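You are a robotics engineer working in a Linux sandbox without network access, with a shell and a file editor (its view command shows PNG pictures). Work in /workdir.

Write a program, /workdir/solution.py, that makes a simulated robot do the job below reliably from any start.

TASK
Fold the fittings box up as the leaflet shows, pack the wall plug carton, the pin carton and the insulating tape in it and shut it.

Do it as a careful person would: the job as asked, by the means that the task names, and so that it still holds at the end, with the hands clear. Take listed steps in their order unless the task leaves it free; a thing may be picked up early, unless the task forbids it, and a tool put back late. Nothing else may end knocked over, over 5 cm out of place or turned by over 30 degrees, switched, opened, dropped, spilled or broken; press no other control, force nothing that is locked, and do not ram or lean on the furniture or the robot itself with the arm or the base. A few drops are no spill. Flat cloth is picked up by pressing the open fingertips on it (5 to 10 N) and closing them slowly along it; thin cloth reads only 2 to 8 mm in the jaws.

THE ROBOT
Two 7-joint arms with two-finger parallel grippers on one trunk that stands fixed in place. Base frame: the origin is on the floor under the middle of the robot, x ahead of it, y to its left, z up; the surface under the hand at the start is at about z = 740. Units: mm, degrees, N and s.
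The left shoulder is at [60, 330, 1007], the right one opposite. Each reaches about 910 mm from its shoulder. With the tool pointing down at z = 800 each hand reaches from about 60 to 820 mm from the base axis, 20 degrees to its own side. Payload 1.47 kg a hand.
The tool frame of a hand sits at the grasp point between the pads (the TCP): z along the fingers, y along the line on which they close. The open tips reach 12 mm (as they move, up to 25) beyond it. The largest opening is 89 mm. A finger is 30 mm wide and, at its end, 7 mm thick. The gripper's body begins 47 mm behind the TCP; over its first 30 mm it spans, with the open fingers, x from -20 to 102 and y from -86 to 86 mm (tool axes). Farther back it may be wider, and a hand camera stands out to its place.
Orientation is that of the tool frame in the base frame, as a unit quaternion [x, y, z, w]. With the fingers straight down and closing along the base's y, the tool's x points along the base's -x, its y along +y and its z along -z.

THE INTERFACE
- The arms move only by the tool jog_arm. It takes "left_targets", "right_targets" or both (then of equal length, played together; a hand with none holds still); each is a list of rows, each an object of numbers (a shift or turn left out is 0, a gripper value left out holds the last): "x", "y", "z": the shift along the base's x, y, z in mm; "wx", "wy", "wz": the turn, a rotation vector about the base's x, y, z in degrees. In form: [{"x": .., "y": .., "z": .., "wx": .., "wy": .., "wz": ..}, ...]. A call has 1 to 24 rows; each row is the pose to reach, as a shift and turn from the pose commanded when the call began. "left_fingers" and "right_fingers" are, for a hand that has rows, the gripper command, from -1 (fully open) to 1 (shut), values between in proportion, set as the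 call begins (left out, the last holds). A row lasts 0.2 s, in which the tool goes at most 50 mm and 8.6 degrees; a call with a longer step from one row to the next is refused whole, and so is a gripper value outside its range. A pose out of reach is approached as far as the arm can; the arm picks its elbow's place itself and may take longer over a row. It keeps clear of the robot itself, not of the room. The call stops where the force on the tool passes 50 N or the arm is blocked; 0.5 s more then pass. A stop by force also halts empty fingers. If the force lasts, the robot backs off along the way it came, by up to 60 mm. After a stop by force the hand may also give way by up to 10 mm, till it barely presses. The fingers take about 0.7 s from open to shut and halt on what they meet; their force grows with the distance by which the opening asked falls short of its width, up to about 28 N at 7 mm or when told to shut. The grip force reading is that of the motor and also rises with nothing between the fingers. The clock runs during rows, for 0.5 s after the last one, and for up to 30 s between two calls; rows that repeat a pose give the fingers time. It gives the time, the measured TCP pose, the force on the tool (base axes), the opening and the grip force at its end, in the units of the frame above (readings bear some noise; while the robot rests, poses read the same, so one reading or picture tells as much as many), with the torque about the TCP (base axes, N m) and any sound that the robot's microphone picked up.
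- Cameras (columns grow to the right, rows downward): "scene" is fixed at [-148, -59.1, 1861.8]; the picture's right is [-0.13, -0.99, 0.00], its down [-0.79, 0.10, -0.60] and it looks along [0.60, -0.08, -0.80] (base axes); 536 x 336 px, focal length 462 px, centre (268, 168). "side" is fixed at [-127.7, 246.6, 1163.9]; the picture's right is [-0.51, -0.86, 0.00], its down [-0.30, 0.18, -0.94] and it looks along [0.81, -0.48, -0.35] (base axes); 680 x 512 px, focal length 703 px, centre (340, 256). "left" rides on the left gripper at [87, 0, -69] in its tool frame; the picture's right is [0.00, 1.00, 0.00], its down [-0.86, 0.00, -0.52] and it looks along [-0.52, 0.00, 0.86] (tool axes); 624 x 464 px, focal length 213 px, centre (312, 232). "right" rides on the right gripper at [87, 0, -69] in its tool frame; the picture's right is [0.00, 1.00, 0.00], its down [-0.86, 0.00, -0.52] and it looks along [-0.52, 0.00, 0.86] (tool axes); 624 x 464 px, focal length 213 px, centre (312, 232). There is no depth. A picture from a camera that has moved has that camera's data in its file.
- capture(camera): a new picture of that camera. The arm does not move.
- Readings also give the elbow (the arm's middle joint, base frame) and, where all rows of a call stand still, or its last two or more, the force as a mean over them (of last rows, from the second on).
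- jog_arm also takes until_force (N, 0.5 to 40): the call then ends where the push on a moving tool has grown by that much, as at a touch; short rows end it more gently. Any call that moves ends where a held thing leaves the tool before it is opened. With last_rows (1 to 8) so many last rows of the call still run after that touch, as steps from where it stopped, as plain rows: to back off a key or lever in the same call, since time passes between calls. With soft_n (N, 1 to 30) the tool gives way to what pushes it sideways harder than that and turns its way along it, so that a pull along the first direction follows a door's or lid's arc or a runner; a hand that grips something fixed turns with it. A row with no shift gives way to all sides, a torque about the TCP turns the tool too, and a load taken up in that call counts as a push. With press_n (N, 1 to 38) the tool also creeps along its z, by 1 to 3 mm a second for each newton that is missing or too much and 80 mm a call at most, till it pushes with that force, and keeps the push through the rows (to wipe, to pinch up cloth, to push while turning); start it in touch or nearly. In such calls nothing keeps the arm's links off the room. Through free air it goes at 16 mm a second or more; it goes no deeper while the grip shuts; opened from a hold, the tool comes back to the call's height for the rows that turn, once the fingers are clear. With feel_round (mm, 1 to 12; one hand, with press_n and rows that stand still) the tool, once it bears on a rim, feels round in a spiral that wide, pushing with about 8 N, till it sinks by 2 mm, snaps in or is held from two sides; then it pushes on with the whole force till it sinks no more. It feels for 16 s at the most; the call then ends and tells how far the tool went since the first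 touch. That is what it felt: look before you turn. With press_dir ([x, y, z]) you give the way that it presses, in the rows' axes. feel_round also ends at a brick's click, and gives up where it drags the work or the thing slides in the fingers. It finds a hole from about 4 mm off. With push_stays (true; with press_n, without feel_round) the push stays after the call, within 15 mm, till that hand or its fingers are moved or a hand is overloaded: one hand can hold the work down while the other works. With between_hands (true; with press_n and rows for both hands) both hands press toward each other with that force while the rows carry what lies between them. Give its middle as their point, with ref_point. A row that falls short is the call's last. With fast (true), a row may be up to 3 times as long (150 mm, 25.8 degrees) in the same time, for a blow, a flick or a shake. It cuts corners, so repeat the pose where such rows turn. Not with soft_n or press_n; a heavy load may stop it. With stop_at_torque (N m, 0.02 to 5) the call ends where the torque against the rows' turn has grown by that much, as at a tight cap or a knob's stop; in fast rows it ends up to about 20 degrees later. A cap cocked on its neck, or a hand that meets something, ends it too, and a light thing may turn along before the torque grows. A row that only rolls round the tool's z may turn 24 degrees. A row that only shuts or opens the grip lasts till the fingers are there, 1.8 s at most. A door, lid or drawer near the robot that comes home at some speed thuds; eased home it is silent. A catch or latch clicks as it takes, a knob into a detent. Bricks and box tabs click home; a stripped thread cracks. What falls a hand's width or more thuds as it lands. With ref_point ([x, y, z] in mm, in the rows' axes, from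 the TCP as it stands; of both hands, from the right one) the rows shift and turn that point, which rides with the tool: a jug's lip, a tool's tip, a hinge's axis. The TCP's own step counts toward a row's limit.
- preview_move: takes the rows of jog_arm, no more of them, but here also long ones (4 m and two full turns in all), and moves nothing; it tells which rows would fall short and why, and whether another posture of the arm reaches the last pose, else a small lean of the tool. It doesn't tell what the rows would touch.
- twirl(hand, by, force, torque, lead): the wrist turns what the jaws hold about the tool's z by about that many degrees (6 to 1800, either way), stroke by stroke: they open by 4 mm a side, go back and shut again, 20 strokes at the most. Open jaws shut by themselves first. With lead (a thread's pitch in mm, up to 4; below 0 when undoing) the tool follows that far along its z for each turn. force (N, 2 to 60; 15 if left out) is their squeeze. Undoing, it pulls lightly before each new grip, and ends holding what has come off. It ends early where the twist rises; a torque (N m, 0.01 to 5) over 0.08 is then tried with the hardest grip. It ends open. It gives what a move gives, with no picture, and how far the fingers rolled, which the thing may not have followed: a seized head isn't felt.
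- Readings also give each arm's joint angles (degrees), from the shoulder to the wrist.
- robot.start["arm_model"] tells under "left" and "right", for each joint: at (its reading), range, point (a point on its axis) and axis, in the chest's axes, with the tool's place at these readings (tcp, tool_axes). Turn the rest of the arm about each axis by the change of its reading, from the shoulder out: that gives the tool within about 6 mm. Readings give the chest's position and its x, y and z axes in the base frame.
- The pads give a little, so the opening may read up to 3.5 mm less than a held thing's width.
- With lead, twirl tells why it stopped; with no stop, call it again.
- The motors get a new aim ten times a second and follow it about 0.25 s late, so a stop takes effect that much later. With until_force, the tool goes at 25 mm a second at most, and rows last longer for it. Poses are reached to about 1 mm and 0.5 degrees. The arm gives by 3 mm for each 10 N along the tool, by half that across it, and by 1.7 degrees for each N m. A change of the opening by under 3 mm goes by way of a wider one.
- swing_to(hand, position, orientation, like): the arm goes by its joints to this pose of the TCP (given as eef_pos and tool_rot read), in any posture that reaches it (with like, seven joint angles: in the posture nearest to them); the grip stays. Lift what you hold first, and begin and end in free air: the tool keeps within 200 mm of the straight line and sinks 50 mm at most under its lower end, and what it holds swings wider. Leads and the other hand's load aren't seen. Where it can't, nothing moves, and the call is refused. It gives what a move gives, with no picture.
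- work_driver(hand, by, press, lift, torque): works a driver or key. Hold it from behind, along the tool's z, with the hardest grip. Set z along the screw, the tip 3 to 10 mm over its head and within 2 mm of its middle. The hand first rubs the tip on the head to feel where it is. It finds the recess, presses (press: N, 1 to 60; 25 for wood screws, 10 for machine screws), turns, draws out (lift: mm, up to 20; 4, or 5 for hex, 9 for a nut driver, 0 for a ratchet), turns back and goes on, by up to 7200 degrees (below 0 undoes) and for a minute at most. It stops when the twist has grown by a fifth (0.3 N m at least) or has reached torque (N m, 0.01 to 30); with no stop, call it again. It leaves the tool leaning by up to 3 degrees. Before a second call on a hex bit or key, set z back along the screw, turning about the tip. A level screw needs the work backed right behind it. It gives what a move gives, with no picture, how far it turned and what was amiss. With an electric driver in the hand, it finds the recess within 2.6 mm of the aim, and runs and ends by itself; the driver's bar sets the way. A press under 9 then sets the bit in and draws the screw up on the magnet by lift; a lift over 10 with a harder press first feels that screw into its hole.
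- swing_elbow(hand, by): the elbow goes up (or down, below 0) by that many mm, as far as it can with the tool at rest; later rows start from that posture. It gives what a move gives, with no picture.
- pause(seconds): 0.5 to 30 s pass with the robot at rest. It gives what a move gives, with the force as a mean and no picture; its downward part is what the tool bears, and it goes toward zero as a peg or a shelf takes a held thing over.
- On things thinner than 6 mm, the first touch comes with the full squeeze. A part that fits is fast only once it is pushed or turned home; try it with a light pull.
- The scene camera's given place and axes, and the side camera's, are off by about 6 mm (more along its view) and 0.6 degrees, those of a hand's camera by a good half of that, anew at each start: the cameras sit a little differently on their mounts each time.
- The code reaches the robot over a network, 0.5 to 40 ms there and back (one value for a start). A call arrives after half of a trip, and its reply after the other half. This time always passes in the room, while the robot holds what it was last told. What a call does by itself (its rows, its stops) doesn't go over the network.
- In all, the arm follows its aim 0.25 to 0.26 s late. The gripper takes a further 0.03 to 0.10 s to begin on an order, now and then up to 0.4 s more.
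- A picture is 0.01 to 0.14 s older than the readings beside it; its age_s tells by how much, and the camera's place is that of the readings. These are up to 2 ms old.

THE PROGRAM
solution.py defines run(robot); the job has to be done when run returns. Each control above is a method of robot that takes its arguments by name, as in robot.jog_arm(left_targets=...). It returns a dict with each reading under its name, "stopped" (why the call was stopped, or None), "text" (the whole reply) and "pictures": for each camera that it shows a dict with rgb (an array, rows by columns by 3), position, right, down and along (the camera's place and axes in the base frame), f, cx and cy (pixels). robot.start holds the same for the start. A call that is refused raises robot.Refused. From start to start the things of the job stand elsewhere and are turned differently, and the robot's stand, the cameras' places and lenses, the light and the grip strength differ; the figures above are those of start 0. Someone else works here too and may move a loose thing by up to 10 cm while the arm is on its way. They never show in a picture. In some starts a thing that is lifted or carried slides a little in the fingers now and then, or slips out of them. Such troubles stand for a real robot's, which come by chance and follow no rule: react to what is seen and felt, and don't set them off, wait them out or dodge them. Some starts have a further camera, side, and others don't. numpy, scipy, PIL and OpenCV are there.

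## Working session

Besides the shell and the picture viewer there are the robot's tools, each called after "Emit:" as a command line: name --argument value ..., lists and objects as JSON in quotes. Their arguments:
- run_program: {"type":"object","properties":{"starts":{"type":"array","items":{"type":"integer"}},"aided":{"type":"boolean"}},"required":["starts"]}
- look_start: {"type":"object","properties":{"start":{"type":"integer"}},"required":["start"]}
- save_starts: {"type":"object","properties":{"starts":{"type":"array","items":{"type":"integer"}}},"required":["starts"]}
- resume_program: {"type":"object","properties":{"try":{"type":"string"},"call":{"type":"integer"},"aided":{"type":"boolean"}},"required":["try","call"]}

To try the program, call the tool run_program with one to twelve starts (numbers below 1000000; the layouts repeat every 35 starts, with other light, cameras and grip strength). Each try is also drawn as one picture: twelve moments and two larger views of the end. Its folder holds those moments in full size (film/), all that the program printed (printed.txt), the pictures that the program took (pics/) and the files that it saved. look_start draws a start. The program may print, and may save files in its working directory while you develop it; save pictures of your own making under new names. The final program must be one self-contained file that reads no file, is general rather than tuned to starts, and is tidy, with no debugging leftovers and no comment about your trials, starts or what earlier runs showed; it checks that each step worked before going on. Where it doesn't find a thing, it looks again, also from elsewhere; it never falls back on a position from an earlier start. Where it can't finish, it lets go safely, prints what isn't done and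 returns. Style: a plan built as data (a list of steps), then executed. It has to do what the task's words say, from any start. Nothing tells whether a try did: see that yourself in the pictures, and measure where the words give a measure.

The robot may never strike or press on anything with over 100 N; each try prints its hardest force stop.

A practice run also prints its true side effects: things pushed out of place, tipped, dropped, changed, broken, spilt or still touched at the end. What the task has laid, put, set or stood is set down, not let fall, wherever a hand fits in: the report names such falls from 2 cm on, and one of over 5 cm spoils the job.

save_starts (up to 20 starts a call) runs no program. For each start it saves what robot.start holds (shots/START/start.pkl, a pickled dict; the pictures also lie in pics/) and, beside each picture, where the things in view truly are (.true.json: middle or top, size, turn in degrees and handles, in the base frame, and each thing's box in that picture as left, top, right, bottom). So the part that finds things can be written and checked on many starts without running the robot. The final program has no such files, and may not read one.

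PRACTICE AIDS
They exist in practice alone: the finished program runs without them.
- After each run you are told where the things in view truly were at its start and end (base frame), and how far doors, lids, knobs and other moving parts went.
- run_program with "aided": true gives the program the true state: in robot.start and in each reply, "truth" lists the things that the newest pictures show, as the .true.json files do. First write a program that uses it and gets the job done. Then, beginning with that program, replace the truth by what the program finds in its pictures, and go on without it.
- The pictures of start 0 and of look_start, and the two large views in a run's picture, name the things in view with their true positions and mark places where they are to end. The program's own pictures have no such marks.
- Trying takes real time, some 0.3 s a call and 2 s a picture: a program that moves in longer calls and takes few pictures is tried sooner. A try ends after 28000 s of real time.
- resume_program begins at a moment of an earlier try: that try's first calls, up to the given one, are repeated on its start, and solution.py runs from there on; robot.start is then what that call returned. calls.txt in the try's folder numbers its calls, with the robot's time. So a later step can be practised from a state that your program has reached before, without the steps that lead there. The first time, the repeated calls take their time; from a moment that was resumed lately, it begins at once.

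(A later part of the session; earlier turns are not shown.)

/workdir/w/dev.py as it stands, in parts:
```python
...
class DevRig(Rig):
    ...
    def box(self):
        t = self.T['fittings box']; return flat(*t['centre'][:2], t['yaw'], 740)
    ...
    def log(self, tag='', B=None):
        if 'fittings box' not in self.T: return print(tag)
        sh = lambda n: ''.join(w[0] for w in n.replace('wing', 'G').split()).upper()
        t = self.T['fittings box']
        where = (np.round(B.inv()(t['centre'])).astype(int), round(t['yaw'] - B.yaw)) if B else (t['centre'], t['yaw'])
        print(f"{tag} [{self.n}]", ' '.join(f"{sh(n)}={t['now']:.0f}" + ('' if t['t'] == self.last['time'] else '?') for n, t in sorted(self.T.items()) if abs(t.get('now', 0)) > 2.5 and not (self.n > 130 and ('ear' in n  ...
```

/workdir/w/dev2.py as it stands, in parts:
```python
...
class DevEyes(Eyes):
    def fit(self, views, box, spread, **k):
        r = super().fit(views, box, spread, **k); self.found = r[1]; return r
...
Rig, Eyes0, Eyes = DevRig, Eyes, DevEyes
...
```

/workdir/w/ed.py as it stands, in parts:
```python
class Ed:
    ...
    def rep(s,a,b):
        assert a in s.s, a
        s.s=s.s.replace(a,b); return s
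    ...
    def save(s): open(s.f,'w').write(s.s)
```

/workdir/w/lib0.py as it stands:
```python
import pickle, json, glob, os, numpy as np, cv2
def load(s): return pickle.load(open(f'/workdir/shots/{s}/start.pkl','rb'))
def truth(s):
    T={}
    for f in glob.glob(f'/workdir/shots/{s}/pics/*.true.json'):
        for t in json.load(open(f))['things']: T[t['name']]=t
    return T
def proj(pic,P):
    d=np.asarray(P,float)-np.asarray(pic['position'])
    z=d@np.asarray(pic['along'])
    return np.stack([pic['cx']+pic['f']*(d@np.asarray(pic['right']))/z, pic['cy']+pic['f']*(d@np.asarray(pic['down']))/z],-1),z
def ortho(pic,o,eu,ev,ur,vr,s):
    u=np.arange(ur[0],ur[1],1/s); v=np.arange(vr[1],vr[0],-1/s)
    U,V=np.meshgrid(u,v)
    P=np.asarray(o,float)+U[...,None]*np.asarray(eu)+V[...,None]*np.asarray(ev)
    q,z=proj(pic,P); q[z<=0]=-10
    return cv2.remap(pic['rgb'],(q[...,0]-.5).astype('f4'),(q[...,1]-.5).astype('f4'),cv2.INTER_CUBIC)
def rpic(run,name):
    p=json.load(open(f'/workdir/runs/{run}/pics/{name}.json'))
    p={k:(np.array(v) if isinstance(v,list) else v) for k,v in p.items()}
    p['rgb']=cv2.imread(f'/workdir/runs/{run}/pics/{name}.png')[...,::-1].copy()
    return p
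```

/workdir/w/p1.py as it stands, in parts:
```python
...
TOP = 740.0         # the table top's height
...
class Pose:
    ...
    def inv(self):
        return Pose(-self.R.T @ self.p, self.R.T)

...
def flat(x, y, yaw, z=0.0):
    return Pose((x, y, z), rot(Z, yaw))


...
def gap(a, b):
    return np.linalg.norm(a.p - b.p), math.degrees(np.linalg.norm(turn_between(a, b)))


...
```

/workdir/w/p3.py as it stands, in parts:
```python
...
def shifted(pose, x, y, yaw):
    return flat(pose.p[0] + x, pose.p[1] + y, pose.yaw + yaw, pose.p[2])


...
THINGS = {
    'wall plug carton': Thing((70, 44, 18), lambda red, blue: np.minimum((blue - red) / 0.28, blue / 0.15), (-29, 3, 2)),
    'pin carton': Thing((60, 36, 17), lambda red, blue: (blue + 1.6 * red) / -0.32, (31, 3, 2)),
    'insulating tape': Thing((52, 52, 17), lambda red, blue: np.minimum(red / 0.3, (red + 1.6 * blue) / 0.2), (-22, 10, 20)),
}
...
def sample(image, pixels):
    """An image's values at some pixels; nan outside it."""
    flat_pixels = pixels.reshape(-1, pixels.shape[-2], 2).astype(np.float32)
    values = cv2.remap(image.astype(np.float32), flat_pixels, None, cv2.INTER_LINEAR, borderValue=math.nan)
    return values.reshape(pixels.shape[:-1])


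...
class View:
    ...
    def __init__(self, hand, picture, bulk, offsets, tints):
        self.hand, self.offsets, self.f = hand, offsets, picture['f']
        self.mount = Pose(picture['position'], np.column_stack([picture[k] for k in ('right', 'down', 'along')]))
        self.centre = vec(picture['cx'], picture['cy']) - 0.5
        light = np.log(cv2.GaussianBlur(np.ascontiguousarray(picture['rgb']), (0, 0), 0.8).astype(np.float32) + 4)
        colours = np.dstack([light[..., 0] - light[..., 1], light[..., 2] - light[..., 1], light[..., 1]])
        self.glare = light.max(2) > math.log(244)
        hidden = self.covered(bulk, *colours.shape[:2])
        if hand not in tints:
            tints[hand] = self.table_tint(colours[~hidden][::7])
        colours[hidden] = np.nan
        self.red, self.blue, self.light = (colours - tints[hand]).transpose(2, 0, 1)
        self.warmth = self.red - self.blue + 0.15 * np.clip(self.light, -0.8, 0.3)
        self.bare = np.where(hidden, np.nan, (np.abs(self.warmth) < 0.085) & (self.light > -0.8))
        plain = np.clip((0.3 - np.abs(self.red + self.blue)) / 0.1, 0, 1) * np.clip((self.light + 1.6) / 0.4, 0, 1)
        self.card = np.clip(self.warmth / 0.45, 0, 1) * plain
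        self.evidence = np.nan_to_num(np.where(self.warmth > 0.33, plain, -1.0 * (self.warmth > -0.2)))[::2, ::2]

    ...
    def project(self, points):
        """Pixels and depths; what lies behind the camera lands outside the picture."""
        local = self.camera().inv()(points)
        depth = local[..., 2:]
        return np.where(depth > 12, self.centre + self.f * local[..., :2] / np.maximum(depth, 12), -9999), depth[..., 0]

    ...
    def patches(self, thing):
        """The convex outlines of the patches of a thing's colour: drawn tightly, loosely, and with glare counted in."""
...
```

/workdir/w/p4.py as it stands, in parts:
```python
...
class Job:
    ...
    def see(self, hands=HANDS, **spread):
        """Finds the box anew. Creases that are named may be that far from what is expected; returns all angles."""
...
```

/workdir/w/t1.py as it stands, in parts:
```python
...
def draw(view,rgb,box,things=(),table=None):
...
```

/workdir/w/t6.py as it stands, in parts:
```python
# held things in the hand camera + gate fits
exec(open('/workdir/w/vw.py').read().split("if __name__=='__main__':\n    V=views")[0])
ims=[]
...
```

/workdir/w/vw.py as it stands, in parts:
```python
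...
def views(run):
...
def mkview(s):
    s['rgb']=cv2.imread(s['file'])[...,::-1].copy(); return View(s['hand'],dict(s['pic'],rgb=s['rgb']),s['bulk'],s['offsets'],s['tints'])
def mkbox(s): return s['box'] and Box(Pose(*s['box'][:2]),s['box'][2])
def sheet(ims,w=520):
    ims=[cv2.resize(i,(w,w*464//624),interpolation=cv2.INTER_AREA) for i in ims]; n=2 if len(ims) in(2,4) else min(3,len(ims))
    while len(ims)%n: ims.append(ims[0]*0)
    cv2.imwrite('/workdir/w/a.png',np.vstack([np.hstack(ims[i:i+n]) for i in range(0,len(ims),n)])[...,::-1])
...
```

```bash
cd /workdir; ls runs | tail -22 | tr '\n' ' '; grep -hE "set_down|take|look_for|left the" runs/049_start17/log.txt runs/050_start*/log.txt | cut -c1-130 | grep -v "left the tool" | head -90
```

```text
044_start0 044_start11 044_start5 044_start8 045_start0 045_start11 045_start5 046_start0 046_start3 046_start5 047_start5 048_start5 049_start0 049_start17 049_start26 049_start8 050_start17 050_start37 050_start42 050_start56 050_start60 050_start65    take [41] left tilt 0 180 [ 48. 101.] True 43.1 wall [-0.7 -0.4] 0 z9 t0
   set_down [46] [ 45. 360.] True wall [ 0.6 -0.2] 0 z9 t0
   take [54] left tilt 0 0 [101. 267.] True 50.8 insu [-0.5 -0.6] 0 z8 t0
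   set_down [59] [165. 300.] True insu [0.1 0.2] 0 z8 t0
   take [190] left tilt 10 180 [ 45. 360.] True 43.0 wall [ 0.1 -0.5] -0 z9 t0
   set_down [199] [174. 103.] True wall [ 0.1 -1.9] -0 z11 t0
   take [217] right tilt 42 -90 [555. 206.] False 0.2 pin  [-0.6 -0. ] -2 z8 t0
   take [224] right tilt 55 -90 [608. 231.] True 59.8 pin  [ 1.4 -0.4] -0 z8 t0
   take [246] right tilt 25 -90 [517. 116.] False 0.0 pin  [-0.5 -0.1] -1 z8 t0
   take [256] right tilt 25 -90 [516. 119.] False 0.0 pin  [-0.5 -0.6] -1 z8 t0
   take [266] right tilt 25 -90 [516. 118.] False 0.0 pin  [-0.5 -0.6] -0 z8 t0
   take [276] right tilt 25 -90 [516. 118.] False 0.3 pin  [-0.3 -0.3] -0 z8 t0
   take [286] right tilt 25 -90 [516. 119.] False 0.0 pin  [-0.6 -0.1] -0 z8 t0
   take [296] right tilt 25 -90 [516. 119.] False 0.0 pin  [-0.9 -0. ] -1 z8 t0
   take [41] left tilt 0 90 [101. 267.] True 51.7 insu [0.4 0.5] 0 z9 t0
   set_down [46] [145. 325.] True insu [-0.  1.] 0 z8 t0
   take [55] right tilt 42 0 [ 48. 100.] True 43.1 wall [-0.6  0.7] 0 z9 t0
   set_down [60] [ 45. 365.] True wall [1.3 1.3] 0 z9 t0
   take [193] left tilt 10 180 [ 45. 365.] True 43.2 wall [ 0.2 -0.2] 0 z9 t0
   set_down [201] [164. 112.] True wall [-0.3  0.1] -0 z11 t0
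   take [213] right tilt 42 -90 [556. 206.] True 59.9 pin  [-0.6  0.1] -0 z9 t0
   set_down [218] [465. 105.] True pin  [-1.1 -0.4] -1 z8 t0
   take [227] right tilt 10 0 [465. 105.] True 35.7 pin  [-0.1  0.6] -1 z8 t0
   set_down [235] [218.  86.] True pin  [-0.1 -0.6] 0 z10 t0
   take [247] left tilt 10 45 [145. 325.] True 51.3 insu [-0.5  0.4] 0 z9 t0
   set_down [255] [177. 114.] True insu [0.8 0.8] 0 z28 t0
== 22 take the hands away [316] t=563 real=833 BW=92 FW=87? LLG=95 L=91 RLG=95 TF=88? | [-2  0  1] 1 tilt 0
   take [40] left tilt 25 -45 [ 51. 186.] True 51.6 insu [ 0.2 -0.3] 0 z9 t0
   set_down [45] [ 45. 225.] True insu [0.6 0.4] 0 z8 t0
   take [177] left tilt 42 -90 [116. 302.] True 68.4 wall [0.4 1.3] 0 z9 t0
   set_down [182] [125. 125.] True wall [0.8 1.1] -0 z9 t0
   take [191] left tilt 10 180 [125. 125.] True 43.1 wall [-0.3 -0.2] -0 z9 t0
   set_down [199] [306.  63.] True wall [-1.3  0.7] 1 z11 t0
   take [211] right tilt 42 -105 [570. 307.] True 64.7 pin  [ 2.1 -0.4] -0 z9 t0
   set_down [216] [545. 185.] True pin  [4.  1.3] -0 z8 t0
   take [225] right tilt 10 0 [545. 185.] True 36.1 pin  [ 1.6 -1.5] -0 z9 t0
   set_down [233] [364.  69.] True pin  [1.1 0.5] -0 z10 t0
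   take [245] left tilt 10 180 [ 45. 225.] True 51.5 insu [-0.2  0.3] 0 z9 t0
   set_down [253] [314.  73.] True insu [-0.9  0.7] 0 z28 t0
== 22 take the hands away [314] t=562 real=856 BW=92 FW=86? LLG=95 L=91 RLG=96 TF=88? | [ 0 -2  1] -0 tilt 0
   take [22] right tilt 25 0 [154. 292.] True 43.5 wall [0.4 0.6] 0 z9 t0
   set_down [27] [ 65. 365.] True wall [ 0. -0.] 0 z9 t0
   take [36] left tilt 55 45 [ 28. 205.] True 50.5 insu [0.1 1.9] 0 z10 t3
   set_down [41] [125. 285.] True insu [0.8 1. ] 0 z8 t0
   take [81] left tilt 0 180 [125. 285.] True 52.0 insu [-0.6  0.1] 0 z9 t0
   set_down [86] [185. 325.] True insu [-1.5 -1.2] 0 z8 t0
   take [218] left tilt 10 180 [ 65. 365.] True 43.1 wall [-1.  -0.7] 0 z9 t0
   set_down [226] [188. 113.] True wall [-2.1  0.6] 0 z11 t0
   take [238] right tilt 42 -90 [551. 286.] True 59.9 pin  [ 1.2 -0.3] 0 z9 t0
   set_down [243] [505. 145.] True pin  [0.4 1.2] 0 z8 t0
   look_for [258] pin carton True pin  [ 1.3 -0.1] -2 z8 t0
   take [258] right tilt 10 0 [505. 145.] False 0.0 pin  [ 1.3 -0.1] -2 z8 t0
   take [265] right tilt 42 -90 [548. 194.] True 59.9 pin  [0.1 1.1] -1 z8 t0
   set_down [270] [485. 125.] True pin  [1.1 0.2] -0 z8 t0
   take [279] right tilt 10 0 [485. 125.] True 35.8 pin  [ 1.7 -0.9] 0 z8 t0
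   set_down [287] [239.  91.] True pin  [ 1.2 -0.2] -0 z10 t0
   take [299] left tilt 10 -135 [185. 325.] True 50.0 insu [-0.8  0.1] 0 z9 t0
   set_down [307] [200. 116.] True insu [ 1.2 -0.1] 0 z28 t0
== 22 take the hands away [368] t=658 real=957 BW=92 FW=85? LLG=95 L=91 RLG=95 TF=88? | [-1 -2  1] -0 tilt 0
   take [22] left tilt 55 0 [110. 151.] True 50.0 insu [0.3 0.8] 0 z9 t0
   set_down [27] [605. 105.] True insu [ 0.7 -0.2] 0 z8 t0
   take [183] left tilt 25 -90 [ 96. 259.] True 69.1 wall [-0.8 -0.2] 0 z9 t0
   set_down [188] [ 85. 185.] True wall [-1.2 -0.4] -0 z9 t0
   take [197] left tilt 10 180 [ 85. 185.] True 42.9 wall [-0.4 -0.8] 0 z9 t0
   set_down [205] [302.  65.] True wall [-1.2  0.5] 0 z11 t0
   take [217] right tilt 25 -90 [593. 244.] True 60.0 pin  [-1.  -0.4] -0 z9 t0
   set_down [222] [545. 205.] True pin  [-1.2  0.6] -0 z8 t0
   take [231] right tilt 10 0 [545. 205.] True 36.0 pin  [ 0.3 -0.1] -0 z9 t0
   set_down [239] [357.  70.] True pin  [-0.7  0.1] -0 z10 t0
   take [251] right tilt 10 180 [605. 105.] True 51.1 insu [-0.2  0.2] 0 z9 t0
   set_down [259] [302.  75.] True insu [-0.6 -0.5] 0 z28 t0
== 22 take the hands away [320] t=576 real=849 BW=92 FW=87? LLG=95 L=91 RLG=96 TF=88? | [1 0 1] -1 tilt 0
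   take [22] right tilt 42 0 [531. 239.] True 35.8 pin  [1.7 0.4] -1 z11 t0
   set_down [27] [165. 325.] True pin  [1.7 0.1] -1 z8 t0
   take [35] right tilt 42 0 [144. 151.] True 50.3 insu [0.8 2.1] 0 z8 t0
   set_down [40] [ 65. 185.] True insu [-0.2  0.5] 0 z8 t0
   take [73] left tilt 0 0 [ 65. 185.] True 50.0 insu [1.  1.8] 0 z9 t0
   set_down [78] [ 45. 385.] True insu [-1.2  1.5] 0 z8 t0
   take [211] left tilt 25 -90 [237. 303.] True 69.2 wall [-1.7 -1. ] 1 z9 t0
   set_down [216] [ 65. 285.] True wall [-0.1 -1.1] 0 z9 t0
   take [225] left tilt 10 180 [ 65. 285.] True 43.4 wall [-1.2 -0.2] 0 z9 t0
   set_down [233] [171. 110.] True wall [-1.8 -0.3] 1 z11 t0
   look_for [251] pin carton True pin  [1.5 2.2] -1 z8 t0
   take [251] left tilt 10 180 [165. 325.] False 0.0 pin  [1.5 2.2] -1 z8 t0
   take [258] left tilt 10 0 [243. 306.] True 35.7 pin  [-1.6 -0.2] 0 z9 t0
   set_down [266] [228.  78.] True pin  [-2.   1.6] -0 z10 t0
   take [278] left tilt 10 90 [ 45. 385.] True 50.1 insu [-1.6 -0.6] 0 z8 t0
   set_down [286] [189. 108.] True insu [-2.1 -0.7] 0 z28 t0
== 22 take the hands away [347] t=603 real=853 BW=92 FW=86? LLG=98 L=91 RLG=94 TF=88? | [ 1 -1  1] 1 tilt 0
   take [22] left tilt 0 -135 [154. 239.] True 51.5 insu [0.9 1.2] 0 z10 t0
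```

```bash
cd /workdir; cat w/vw.py; cat w/m4.py | head -120; cat w/ed.py; cat w/flt.sh w/mall.sh
```

```text
# offline access to the views of a dev run:  vw.py RUNDIR [n,n]
import sys,glob,pickle,os
exec(open('/workdir/w/t1.py').read().split("if __name__")[0])
def views(run):
    d=(glob.glob(f'/workdir/runs/{run}')+glob.glob(f'/workdir/runs/{run}_*'))[0]; fs=sorted(glob.glob(d+'/view_*.pkl')); out=[]
    import json
    pics=[(f,json.load(open(f))) for f in sorted(glob.glob(d+'/pics/*t.json'))]
    for f in fs:
        s=pickle.load(open(f,'rb')); s['n']=int(f.split('view_')[1][:3])
        m=[p for p,j in pics if p.endswith(s['hand']+'.json') and np.linalg.norm(np.array(j['position'])-s['pic']['position'])<.3]
        k=sum(1 for o in out if o['hand']==s['hand'] and np.linalg.norm(o['pic']['position']-s['pic']['position'])<.3)
        if m: s['file']=m[min(k,len(m)-1)][:-4]+'png'; out.append(s)
    return out
def mkview(s):
    s['rgb']=cv2.imread(s['file'])[...,::-1].copy(); return View(s['hand'],dict(s['pic'],rgb=s['rgb']),s['bulk'],s['offsets'],s['tints'])
def mkbox(s): return s['box'] and Box(Pose(*s['box'][:2]),s['box'][2])
def sheet(ims,w=520):
    ims=[cv2.resize(i,(w,w*464//624),interpolation=cv2.INTER_AREA) for i in ims]; n=2 if len(ims) in(2,4) else min(3,len(ims))
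    while len(ims)%n: ims.append(ims[0]*0)
    cv2.imwrite('/workdir/w/a.png',np.vstack([np.hstack(ims[i:i+n]) for i in range(0,len(ims),n)])[...,::-1])
if __name__=='__main__':
    V=views(sys.argv[1])
    if len(sys.argv)<3: print(*[f"{s['n']}{s['hand'][0]}" for s in V]); sys.exit()
    ims=[]
    for s in V:
        if str(s['n']) in sys.argv[2].split(','):
            v=mkview(s); th=[(t,v.thing(t,TOP,lambda p:True)[1]) for t in THINGS.values()]
            im=draw(v,s['rgb'],mkbox(s),th); cv2.putText(im,f"{s['n']}{s['hand'][0]}",(5,20),0,.7,(255,255,0),2); ims.append(im)
    sheet(ims)
# kinematic mock of the whole job with perfect sight: m4.py N.. [-v] [-n new places] [-q skip folding]
exec(open("/workdir/w/lay.py").read().split("if __na"+"me__")[0])
F=frames()
class MockJob(Job):
    def survey(s):
        T=Pose(*F[s.n][:2]); s.M.T=T; t=truth(s.n); b=t['fittings box']; s.box=Box(flat(*b['centre'][:2],b['yaw'],TOP)); s.eyes.table=lambda *a:T; s.eyes.stand=lambda *a:F[s.n][2]; s.note_room(None); s.M.L=F[s.n][2]
        for k in THINGS: s.things[k]=flat(*t[k]['centre'][:2],t[k]['yaw'],TOP)
        s.rest('left')
        for hand in ('right','left'):
            for how in ((-65,310),(65,240)): s.rig.enter(hand,[s.lookout(hand,s.box.pose(0,40,0),*how)])
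            s.rest(hand)
        s.eyes.view=lambda *a:type('V',(),{'support':lambda *a:len(a) and a[2][2][0][:,2].max()})(); s.eyes.folded=lambda *a:True
        s.eyes.thing=lambda v,th,z,w:s.things[[k for k in THINGS if THINGS[k] is th][0]]
    def choose_places(s):
        f=f'/workdir/w/cache/{s.n}.pkl'
        if '-n' in sys.argv or not os.path.exists(f):
            super().choose_places(); s.costs=[round(sum(s.rig.ease(h,[P*p for p in w]) for h,w in W)) for P,W in ((s.folding,FOLDING),(s.closing,CLOSING))]+[round(s.rig.ease('right',s.edge_way(s.edge*flat(0,OVERHANG,0),s.edge)))]
            pickle.dump([(p.p,p.R) for p in (s.folding,s.closing,s.edge)]+[s.costs],open(f,'wb'))
        *P,s.costs=pickle.load(open(f,'rb')); s.folding,s.closing,s.edge=[Pose(*p) for p in P]
    def parking(s,*a):
        t=time.time(); r=super().parking(*a); OUT.append(f'park/{time.time()-t:.0f}s'); return r
    def packing(s,*a):
        r=super().packing(*a)
        if a[-1]==300: OUT.append(f'pack{r[0]:.0f}'+(f'{r[1][0].hand[0]}{r[1][1]:+d}/{r[1][2]:.0f}' if r[1] else ''))
        return r
    def see(s,hands=HANDS,**k):
        if s.step=='slide_to_edge':
            s.k=getattr(s,'k',0)+1
            if s.k>1: s.box.pose=s.edge*flat(0,18,0)
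        s.settle(s.box.pose); return s.box.folds
    def holds_card(s,*a): return True
    def bring(s,c,route):
        m=min(s.table.inv()(p.p)[:2].min() for p in route)
        if m<22: OUT.append(f'edge{m:.0f}')
        return super().bring(c,route)
    def take(s,c,route):
        s.a=s.things[c.name]; s.rig.hold=c.width; return super().take(c,route)
    def set_down(s,c,place,play):
        r=super().set_down(c,place,play); width=s.rig.hold; s.rig.hold=None; name=c.name
        tilt=math.degrees(math.acos(-c.grasp.R[2,2])); s.moves.append((name,s.things[name]))
        if play>10 or VERB: OUT.append(f"[{name[:3]} {c.hand[0]}{round(tilt)} w{width} "+'>'.join('%d,%d'%tuple(s.table.inv()(p.p)[:2].round()) for p in (s.a,s.things[name]))+']')
        return r
class MockRig(Rig):
    hold=None
    def width(s,h): return max(s.hold or 0,super().width(h))
    def call(s,c,**a): s.clicks+=1; return super().call(c,**a)
    def ranked_postures(s,h,way,pa):
        q,c=super().ranked_postures(h,way,pa)
        if c[0]>75: OUT.append(f'P{h[0]}{round(c[0])}'+(str(np.round(np.degrees(q[0])).astype(int)) if VERB else ''))
        return q,c
def report(s,i):
    lim={'arms':10,'leaf':12,'wall':20,'tab':5,'base':8,'reach':8,'dq':-45,'swingz':20}
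    bad=' '.join(f'{k}={round(v)}' for k,v in s.worst.items() if v<lim.get(k,lim.get(k[1:],5))); s.reset()
    if bad or OUT or VERB: LINE.append(f'<{i}> '+' '.join(OUT+[bad])+(' '+' '.join(str(np.round(np.degrees(s.q[h])).astype(int)) for h in HANDS)+'\n' if VERB else ''))
    OUT.clear()
VERB='-v' in sys.argv; Rig0=Rig; Rig=MockRig; OUT=[]; os.makedirs('/workdir/w/cache',exist_ok=True)
if __name__=='__main__':
  for n in [int(a) for a in sys.argv[1:] if a[0]!='-']:
    M=Mock(n); j=MockJob(M); j.n=n; j.M=M; j.moves=[]; t0=time.time(); LINE=[]
    for i,(title,f,*a) in enumerate(PLAN):
        j.step=f.__name__
        try: getattr(j,f.__name__)(*a)
        except Failed as e: OUT.append(f'FAILED {e}'); report(M,i); break
        if j.step=='choose_places': LINE.append(f'#{n} W {j.folding.p[0]:.0f},{j.folding.p[1]:.0f},{j.folding.yaw:.0f} C {j.closing.p[0]:.0f},{j.closing.p[1]:.0f},{j.closing.yaw:.0f} e{j.table.inv()(j.edge.p)[0]:.0f} {j.costs}')
        report(M,i)
    print(*LINE,f'sim {M.t:.0f} cpu {time.time()-t0:.0f}',flush=True)
class Ed:
    def __init__(s,f): s.f='/workdir/w/'+f; s.s=open(s.f).read()
    def rep(s,a,b):
        assert a in s.s, a
        s.s=s.s.replace(a,b); return s
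    def cut(s,a,b,new):
        i=s.s.index(a); j=s.s.index(b,i); s.s=s.s[:i]+new+s.s[j:]; return s
    def save(s): open(s.f,'w').write(s.s)
sed -E 's/ [lr]J7=[0-9]//g; s/ [lr]base=[-0-9]*//g; s/ park\/[0-9]s//g; s/ pack[0-4]?[0-9][lr][-+]1\/-?[0-9]+//g; s/ P[lr][0-9]{2}\b//g; s/ pack300//g; s/<[0-9]+> +(<|sim)/\1/g; s/<[0-9]+> +(<|sim)/\1/g; s/<[0-9]+> +(<|sim)/\1/g; s/ +/ /g'
#!/bin/bash
# mall.sh "flags" N..   (two processes)
cd /workdir/w; export OMP_NUM_THREADS=1 OPENBLAS_NUM_THREADS=1; f=$1; shift
printf '%s\n' "$@" | xargs -P2 -I{} python3 m4.py {} $f 2>&1
```

```bash
cd /workdir/w; export OMP_NUM_THREADS=1; cp p4.py p4_050.py; cp p3.py p3_050.py; sed -n 1,30p t1.py | cut -c1-220; cat > t7.py <<'E'
# held things: relaxed occlusion
exec(open('/workdir/w/vw.py').read().split("if __name__=='__main__':\n    V=views")[0])
ims=[]
for d in sys.argv[2:]:
  for s in views(d):
    for k,th in THINGS.items():
        t=s['T'].get(k)
        if not t or t['t']!=s['now']: continue
        if np.linalg.norm(np.array(t['centre'])-s['pic']['position'])<150 and t['centre'][2]>TOP+30:
            v=mkview(s); z=t['centre'][2]-th.size[2]/2; P=flat(*t['centre'][:2],t['yaw'],z)
            if len(ims)<6 and k[0] in sys.argv[1]:
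                im=s['rgb'].copy(); im[np.isnan(v.light)]//=2
                for p in v.project(P(th.corners))[0]: cv2.circle(im,tuple(np.int32(p)),2,(255,0,255),-1)
                for h in v.patches(th): cv2.polylines(im,[h],True,(0,255,0),1)
                ims.append(cv2.resize(im[150:400,144:480],None,fx=2,fy=2))
sheet(ims)
E
python3 t7.py wpi 050_start42 050_start60
```

```text
import sys,time,pickle
for _f in ('p1','p2','p3'): exec(open(f'/workdir/w/{_f}.py').read())
from lib0 import load,truth
np.set_printoptions(precision=1,suppress=True,linewidth=200)
class R:
    def __init__(s,n): s.start=load(n)
def draw(view,rgb,box,things=(),table=None):
    im=rgb.copy(); im[np.isnan(view.card)]//=2; im[np.isnan(view.card),0]+=60
    if box:
        cv2.drawContours(im,cv2.findContours(view.silhouette(box.pose,box.rims()),cv2.RETR_LIST,1)[0],-1,(0,255,0))
    for th,p in things:
        if p: cv2.polylines(im,[cv2.convexHull(np.int32(view.project(p(th.corners))[0]))],True,(255,0,255))
    if table:
        for a in table: 
            q,z=view.project(a); cv2.polylines(im,[np.int32(q[z>50])],False,(255,255,0))
    return im
if __name__=='__main__':
  ims=[]
  for n in map(int,sys.argv[1:]):
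    r=R(n); g=Rig(r); e=Eyes(g); t0=time.time(); V=[e.view(h,r.start['pictures'][h]) for h in HANDS]
    b=e.blank(V); T=truth(n); t=T['fittings box']; t1=time.time()
    if b is None: print(n,'no blank'); continue
    Tb=e.table(V,b.pose); L=e.stand(V,Tb); out=[]; th=[]
    for k,x in THINGS.items():
        p=e.thing(V,x,TOP,lambda p:box_distance(Tb.inv()(p)[:2],vec(0,0),vec(900,580))<20); th.append((x,p))
        out.append('----' if p is None else f"{np.linalg.norm((p.p-T[k]['centre'])[:2]):.0f}/{0 if x.round else (p.yaw-T[k]['yaw']+90)%180-90:.0f}")
    print(n,(b.pose.p-t['centre'])[:2],round(wrapped(b.pose.yaw-t['yaw']),1),round(e.fit(V,b,{'others':.5})[1],2),'T',Tb.p[:2],round(Tb.yaw,1),'L',L,*out,f'{t1-t0:.1f} {time.time()-t1:.1f}s',flush=True)
    ln=lambda a,b_: Tb(np.linspace(a,b_,30))
    ims.append(np.hstack([draw(v,r.start['pictures'][v.hand]['rgb'],b,th,[ln((0,0,0),(900,0,0)),ln((0,0,0),(0,580,0))]+([ln((*L,0),(L[0]+420,L[1],0))] if L is not None else [])) for v in V]))
  cv2.imwrite('a.png',np.vstack(ims[:2])[...,::-1])
```

View /workdir/w/a.png

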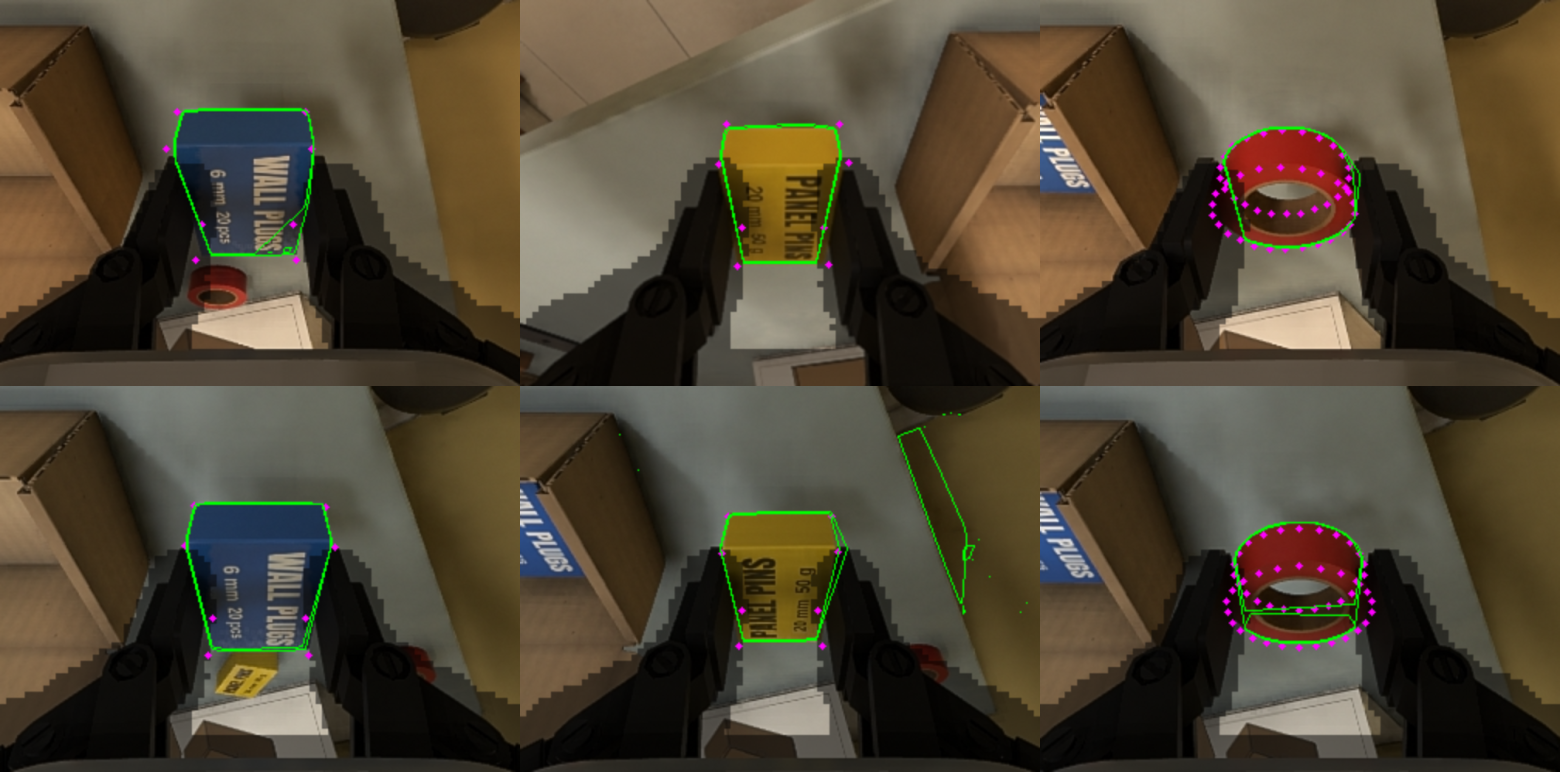

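```bash
cd /workdir/w; export OMP_NUM_THREADS=1; cat > t8.py <<'E'
# gate fits: error of see([hand]) at each saved view in steps 15..17 ; dark face colours
exec(open('/workdir/w/vw.py').read().split("if __name__=='__main__':\n    V=views")[0])
ims=[]
for d in sys.argv[2:]:
  out=[]
  for s in views(d):
    t=s['T'].get('fittings box')
    if not t or t['t']!=s['now'] or not s['box'] or s['box'][2]['left inner']<45 or s['box'][2]['right wing']>5: continue
    P=flat(*t['centre'][:2],t['yaw'],TOP); c=P.inv()(s['pic']['position'])
    if not(130<abs(c[0])<170 and c[2]<200): continue
    v=mkview(s); b=Eyes(None); b.offsets=s['offsets']; box=mkbox(s); f,sh=b.fit([v],box,{'others':4}); e=(P.inv()*f.pose)
    sg=np.sign(c[0]); pts=P(np.array([[(sg*81.5,y,z) for y in (-30,0,30) for z in (10,25,40)]])); px=v.project(pts)[0]
    out.append(f"{s['n']}{s['hand'][0]} {e.p[:2]} {e.yaw:.1f} f{sh:.2f} rbl "+' '.join(f'{np.nanmedian(sample(L,px)):.2f}' for L in (v.red,v.blue,v.light,v.card)))
    if f"{s['n']}" in sys.argv[1].split(','):
        im=draw(v,s['rgb'],f); ims+= [im, np.uint8(np.dstack([np.nan_to_num(v.card)*255]*3))]
  print(d,*out,sep=' | ')
if ims: sheet(ims)
E
python3 t8.py 204,237 050_start42 050_start60 050_start17 050_start37 050_start56 049_start0 049_start8 049_start26; python3 vw.py 050_start42
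```

```text
050_start42 | 221l [ 6.  -0.1] 0.0 f0.81 rbl 0.37 -0.63 -1.24 0.41 | 249r [-0.5 -1.3] -0.1 f0.00 rbl nan nan nan nan | 276r [-0.5 -1.3] -0.1 f0.00 rbl nan nan nan nan | 282r [1.3 0.5] -0.2 f0.99 rbl 0.29 -0.37 -0.95 1.00 | 302l [ 7.6 -0.4] -0.2 f0.83 rbl 0.36 -0.60 -1.17 0.49
050_start60 | 228l [ 3.9 -0.9] -0.3 f0.84 rbl 0.31 -0.52 -1.12 0.82 | 261l [ 8.3 -1.7] -0.2 f0.82 rbl 0.32 -0.57 -1.19 0.37 | 281l [ 8.4 -2. ] 0.1 f0.78 rbl 0.33 -0.54 -1.17 0.70
050_start17 | 196l [-0.5 -0.3] -0.4 f0.58 rbl 0.30 -0.47 -1.42 0.43 | 224r [-0.6 -0.5] 0.0 f0.00 rbl nan nan nan nan | 230r [-0.9  1.1] 1.2 f0.96 rbl 0.29 -0.38 -1.19 0.99 | 244l [11.4  1.5] 0.4 f0.72 rbl nan nan nan nan | 250l [ 3.  -0.6] 0.1 f0.71 rbl 0.30 -0.50 -1.37 0.57
050_start37 | 188l [2.3 6.9] 4.9 f0.80 rbl 0.30 -0.47 -0.99 0.99 | 194l [ 2.4 -0.5] 0.7 f0.88 rbl 0.33 -0.52 -1.11 0.94 | 222r [ 2.4 -1.6] 0.4 f0.45 rbl nan nan nan nan | 228r [-0.2  0.2] 0.5 f0.88 rbl 0.29 -0.44 -1.06 1.00 | 248l [ 2.9 -0.7] 0.5 f0.85 rbl 0.33 -0.52 -1.11 0.95
050_start56 | 194l [-0.1 -0.2] 0.2 f0.00 rbl nan nan nan nan | 200l [ 3.6 -0.8] 0.1 f0.92 rbl 0.34 -0.57 -1.11 0.73 | 234r [-1.9 -0.1] -0.2 f0.92 rbl 0.31 -0.46 -1.17 1.00 | 254r [-3.  -0.3] -0.1 f0.82 rbl 0.31 -0.47 -1.09 1.00
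049_start0 | 246l [-0.4  0.4] 0.5 f0.42 rbl nan nan nan nan
049_start8
049_start26 | 252r [-0.1 -1.1] -0.2 f0.00 rbl nan nan nan nan | 271r [-2.1 -8.5] -0.9 f0.70 rbl 0.25 -0.32 -1.05 1.00
0l 0r 4r 7r 11l 14l 19r 33l 47r 55r 65r 73r 78l 93l 108l 110l 117l 118r 128l 129r 142l 143r 152l 153r 157l 158r 184l 185r 208l 209r 215l 221l 229l 235r 249r 257r 262r 276r 282r 290r 296l 302l 310l 317l 318r 326l 327r 336l 337r 345l 346r 368r/workdir/w/t8.py:13: RuntimeWarning: All-NaN slice encountered
  out.append(f"{s['n']}{s['hand'][0]} {e.p[:2]} {e.yaw:.1f} f{sh:.2f} rbl "+' '.join(f'{np.nanmedian(sample(L,px)):.2f}' for L in (v.red,v.blue,v.light,v.card)))
```

```bash
cd /workdir/w; export OMP_NUM_THREADS=1; cat > t9.py <<'E'
# regression of box fits on all saved views after step 8
exec(open('/workdir/w/vw.py').read().split("if __name__=='__main__':\n    V=views")[0])
import re
E=[]
for d in sys.argv[1:]:
  out=[]; G={}
  sees={int(x) for x in re.findall(r'see \[(\d+)\]',open(glob.glob(f'/workdir/runs/{d}*')[0]+'/log.txt').read())}
  for s in views(d): G.setdefault(s['now'],[]).append(s)
  for g in G.values():
    s=g[-1]; t=s['T'].get('fittings box')
    if s['n'] not in sees or not t or t['t']!=s['now'] or not s['box']: continue
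    P=flat(*t['centre'][:2],t['yaw'],TOP); b=Eyes(None); b.offsets=s['offsets']; box=mkbox(s)
    if gap(P,box.pose)[0]>15: box.pose=shifted(P,5,-5,2)
    f,sh=b.fit([mkview(x) for x in g],box,{'others':4 if box.folds['back'] else .5}); e=P.inv()*f.pose; E.append((np.linalg.norm(e.p[:2]),abs(e.yaw),sh))
    if E[-1][0]>3.5 or E[-1][1]>1.5 or sh<.5: out.append(f"{s['n']}{''.join(x['hand'][0] for x in g)} {e.p[:2]} {e.yaw:.1f} f{sh:.2f}")
  print(d,*out,sep=' | ')
print(len(E),np.mean(E,0).round(3).tolist())
E
R="050_start42 050_start60 050_start17 050_start37 050_start56 049_start0 049_start8 049_start26"; python3 t9.py $R
python3 - <<'E'
from ed import Ed
Ed('p3.py').rep("""        plain = np.clip((0.3 - np.abs(self.red + self.blue)) / 0.1, 0, 1) * np.clip((self.light + 1.6) / 0.4, 0, 1)
""","""        hue = self.red + self.blue + 0.2 * np.clip(-0.5 - self.light, 0, 0.6)      # shaded card looks yellower
        plain = np.clip((0.3 - np.abs(hue)) / 0.1, 0, 1) * np.clip((self.light + 1.9) / 0.4, 0, 1)
""").save()
E
echo NEW; python3 t9.py $R
```

```text
050_start42 | 221l [ 6.  -0.1] 0.0 f0.81 | 302l [ 7.6 -0.4] -0.2 f0.83
050_start60 | 228l [ 3.9 -0.9] -0.3 f0.84 | 261l [ 8.3 -1.7] -0.2 f0.82 | 281l [ 8.4 -2. ] 0.1 f0.78
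050_start17
050_start37
050_start56 | 200l [ 3.6 -0.8] 0.1 f0.92 | 289lr [-2.  3.] -0.3 f0.82
049_start0
049_start8 | 264l [ 5.9 -0.3] 0.0 f0.78
049_start26 | 225l [-3.3 -1.4] -0.4 f0.60
186 [1.46, 0.328, 0.866]
NEW
050_start42 | 327lr [-2.2  3.8] -0.9 f0.84
050_start60 | 297lr [-3.5 -0.2] 0.3 f0.81
050_start17
050_start37 | 273lr [-1.5  3.8] -0.4 f0.84
050_start56 | 289lr [-2.1  2.9] -0.2 f0.82
049_start0
049_start8
049_start26
186 [1.228, 0.333, 0.881]
```

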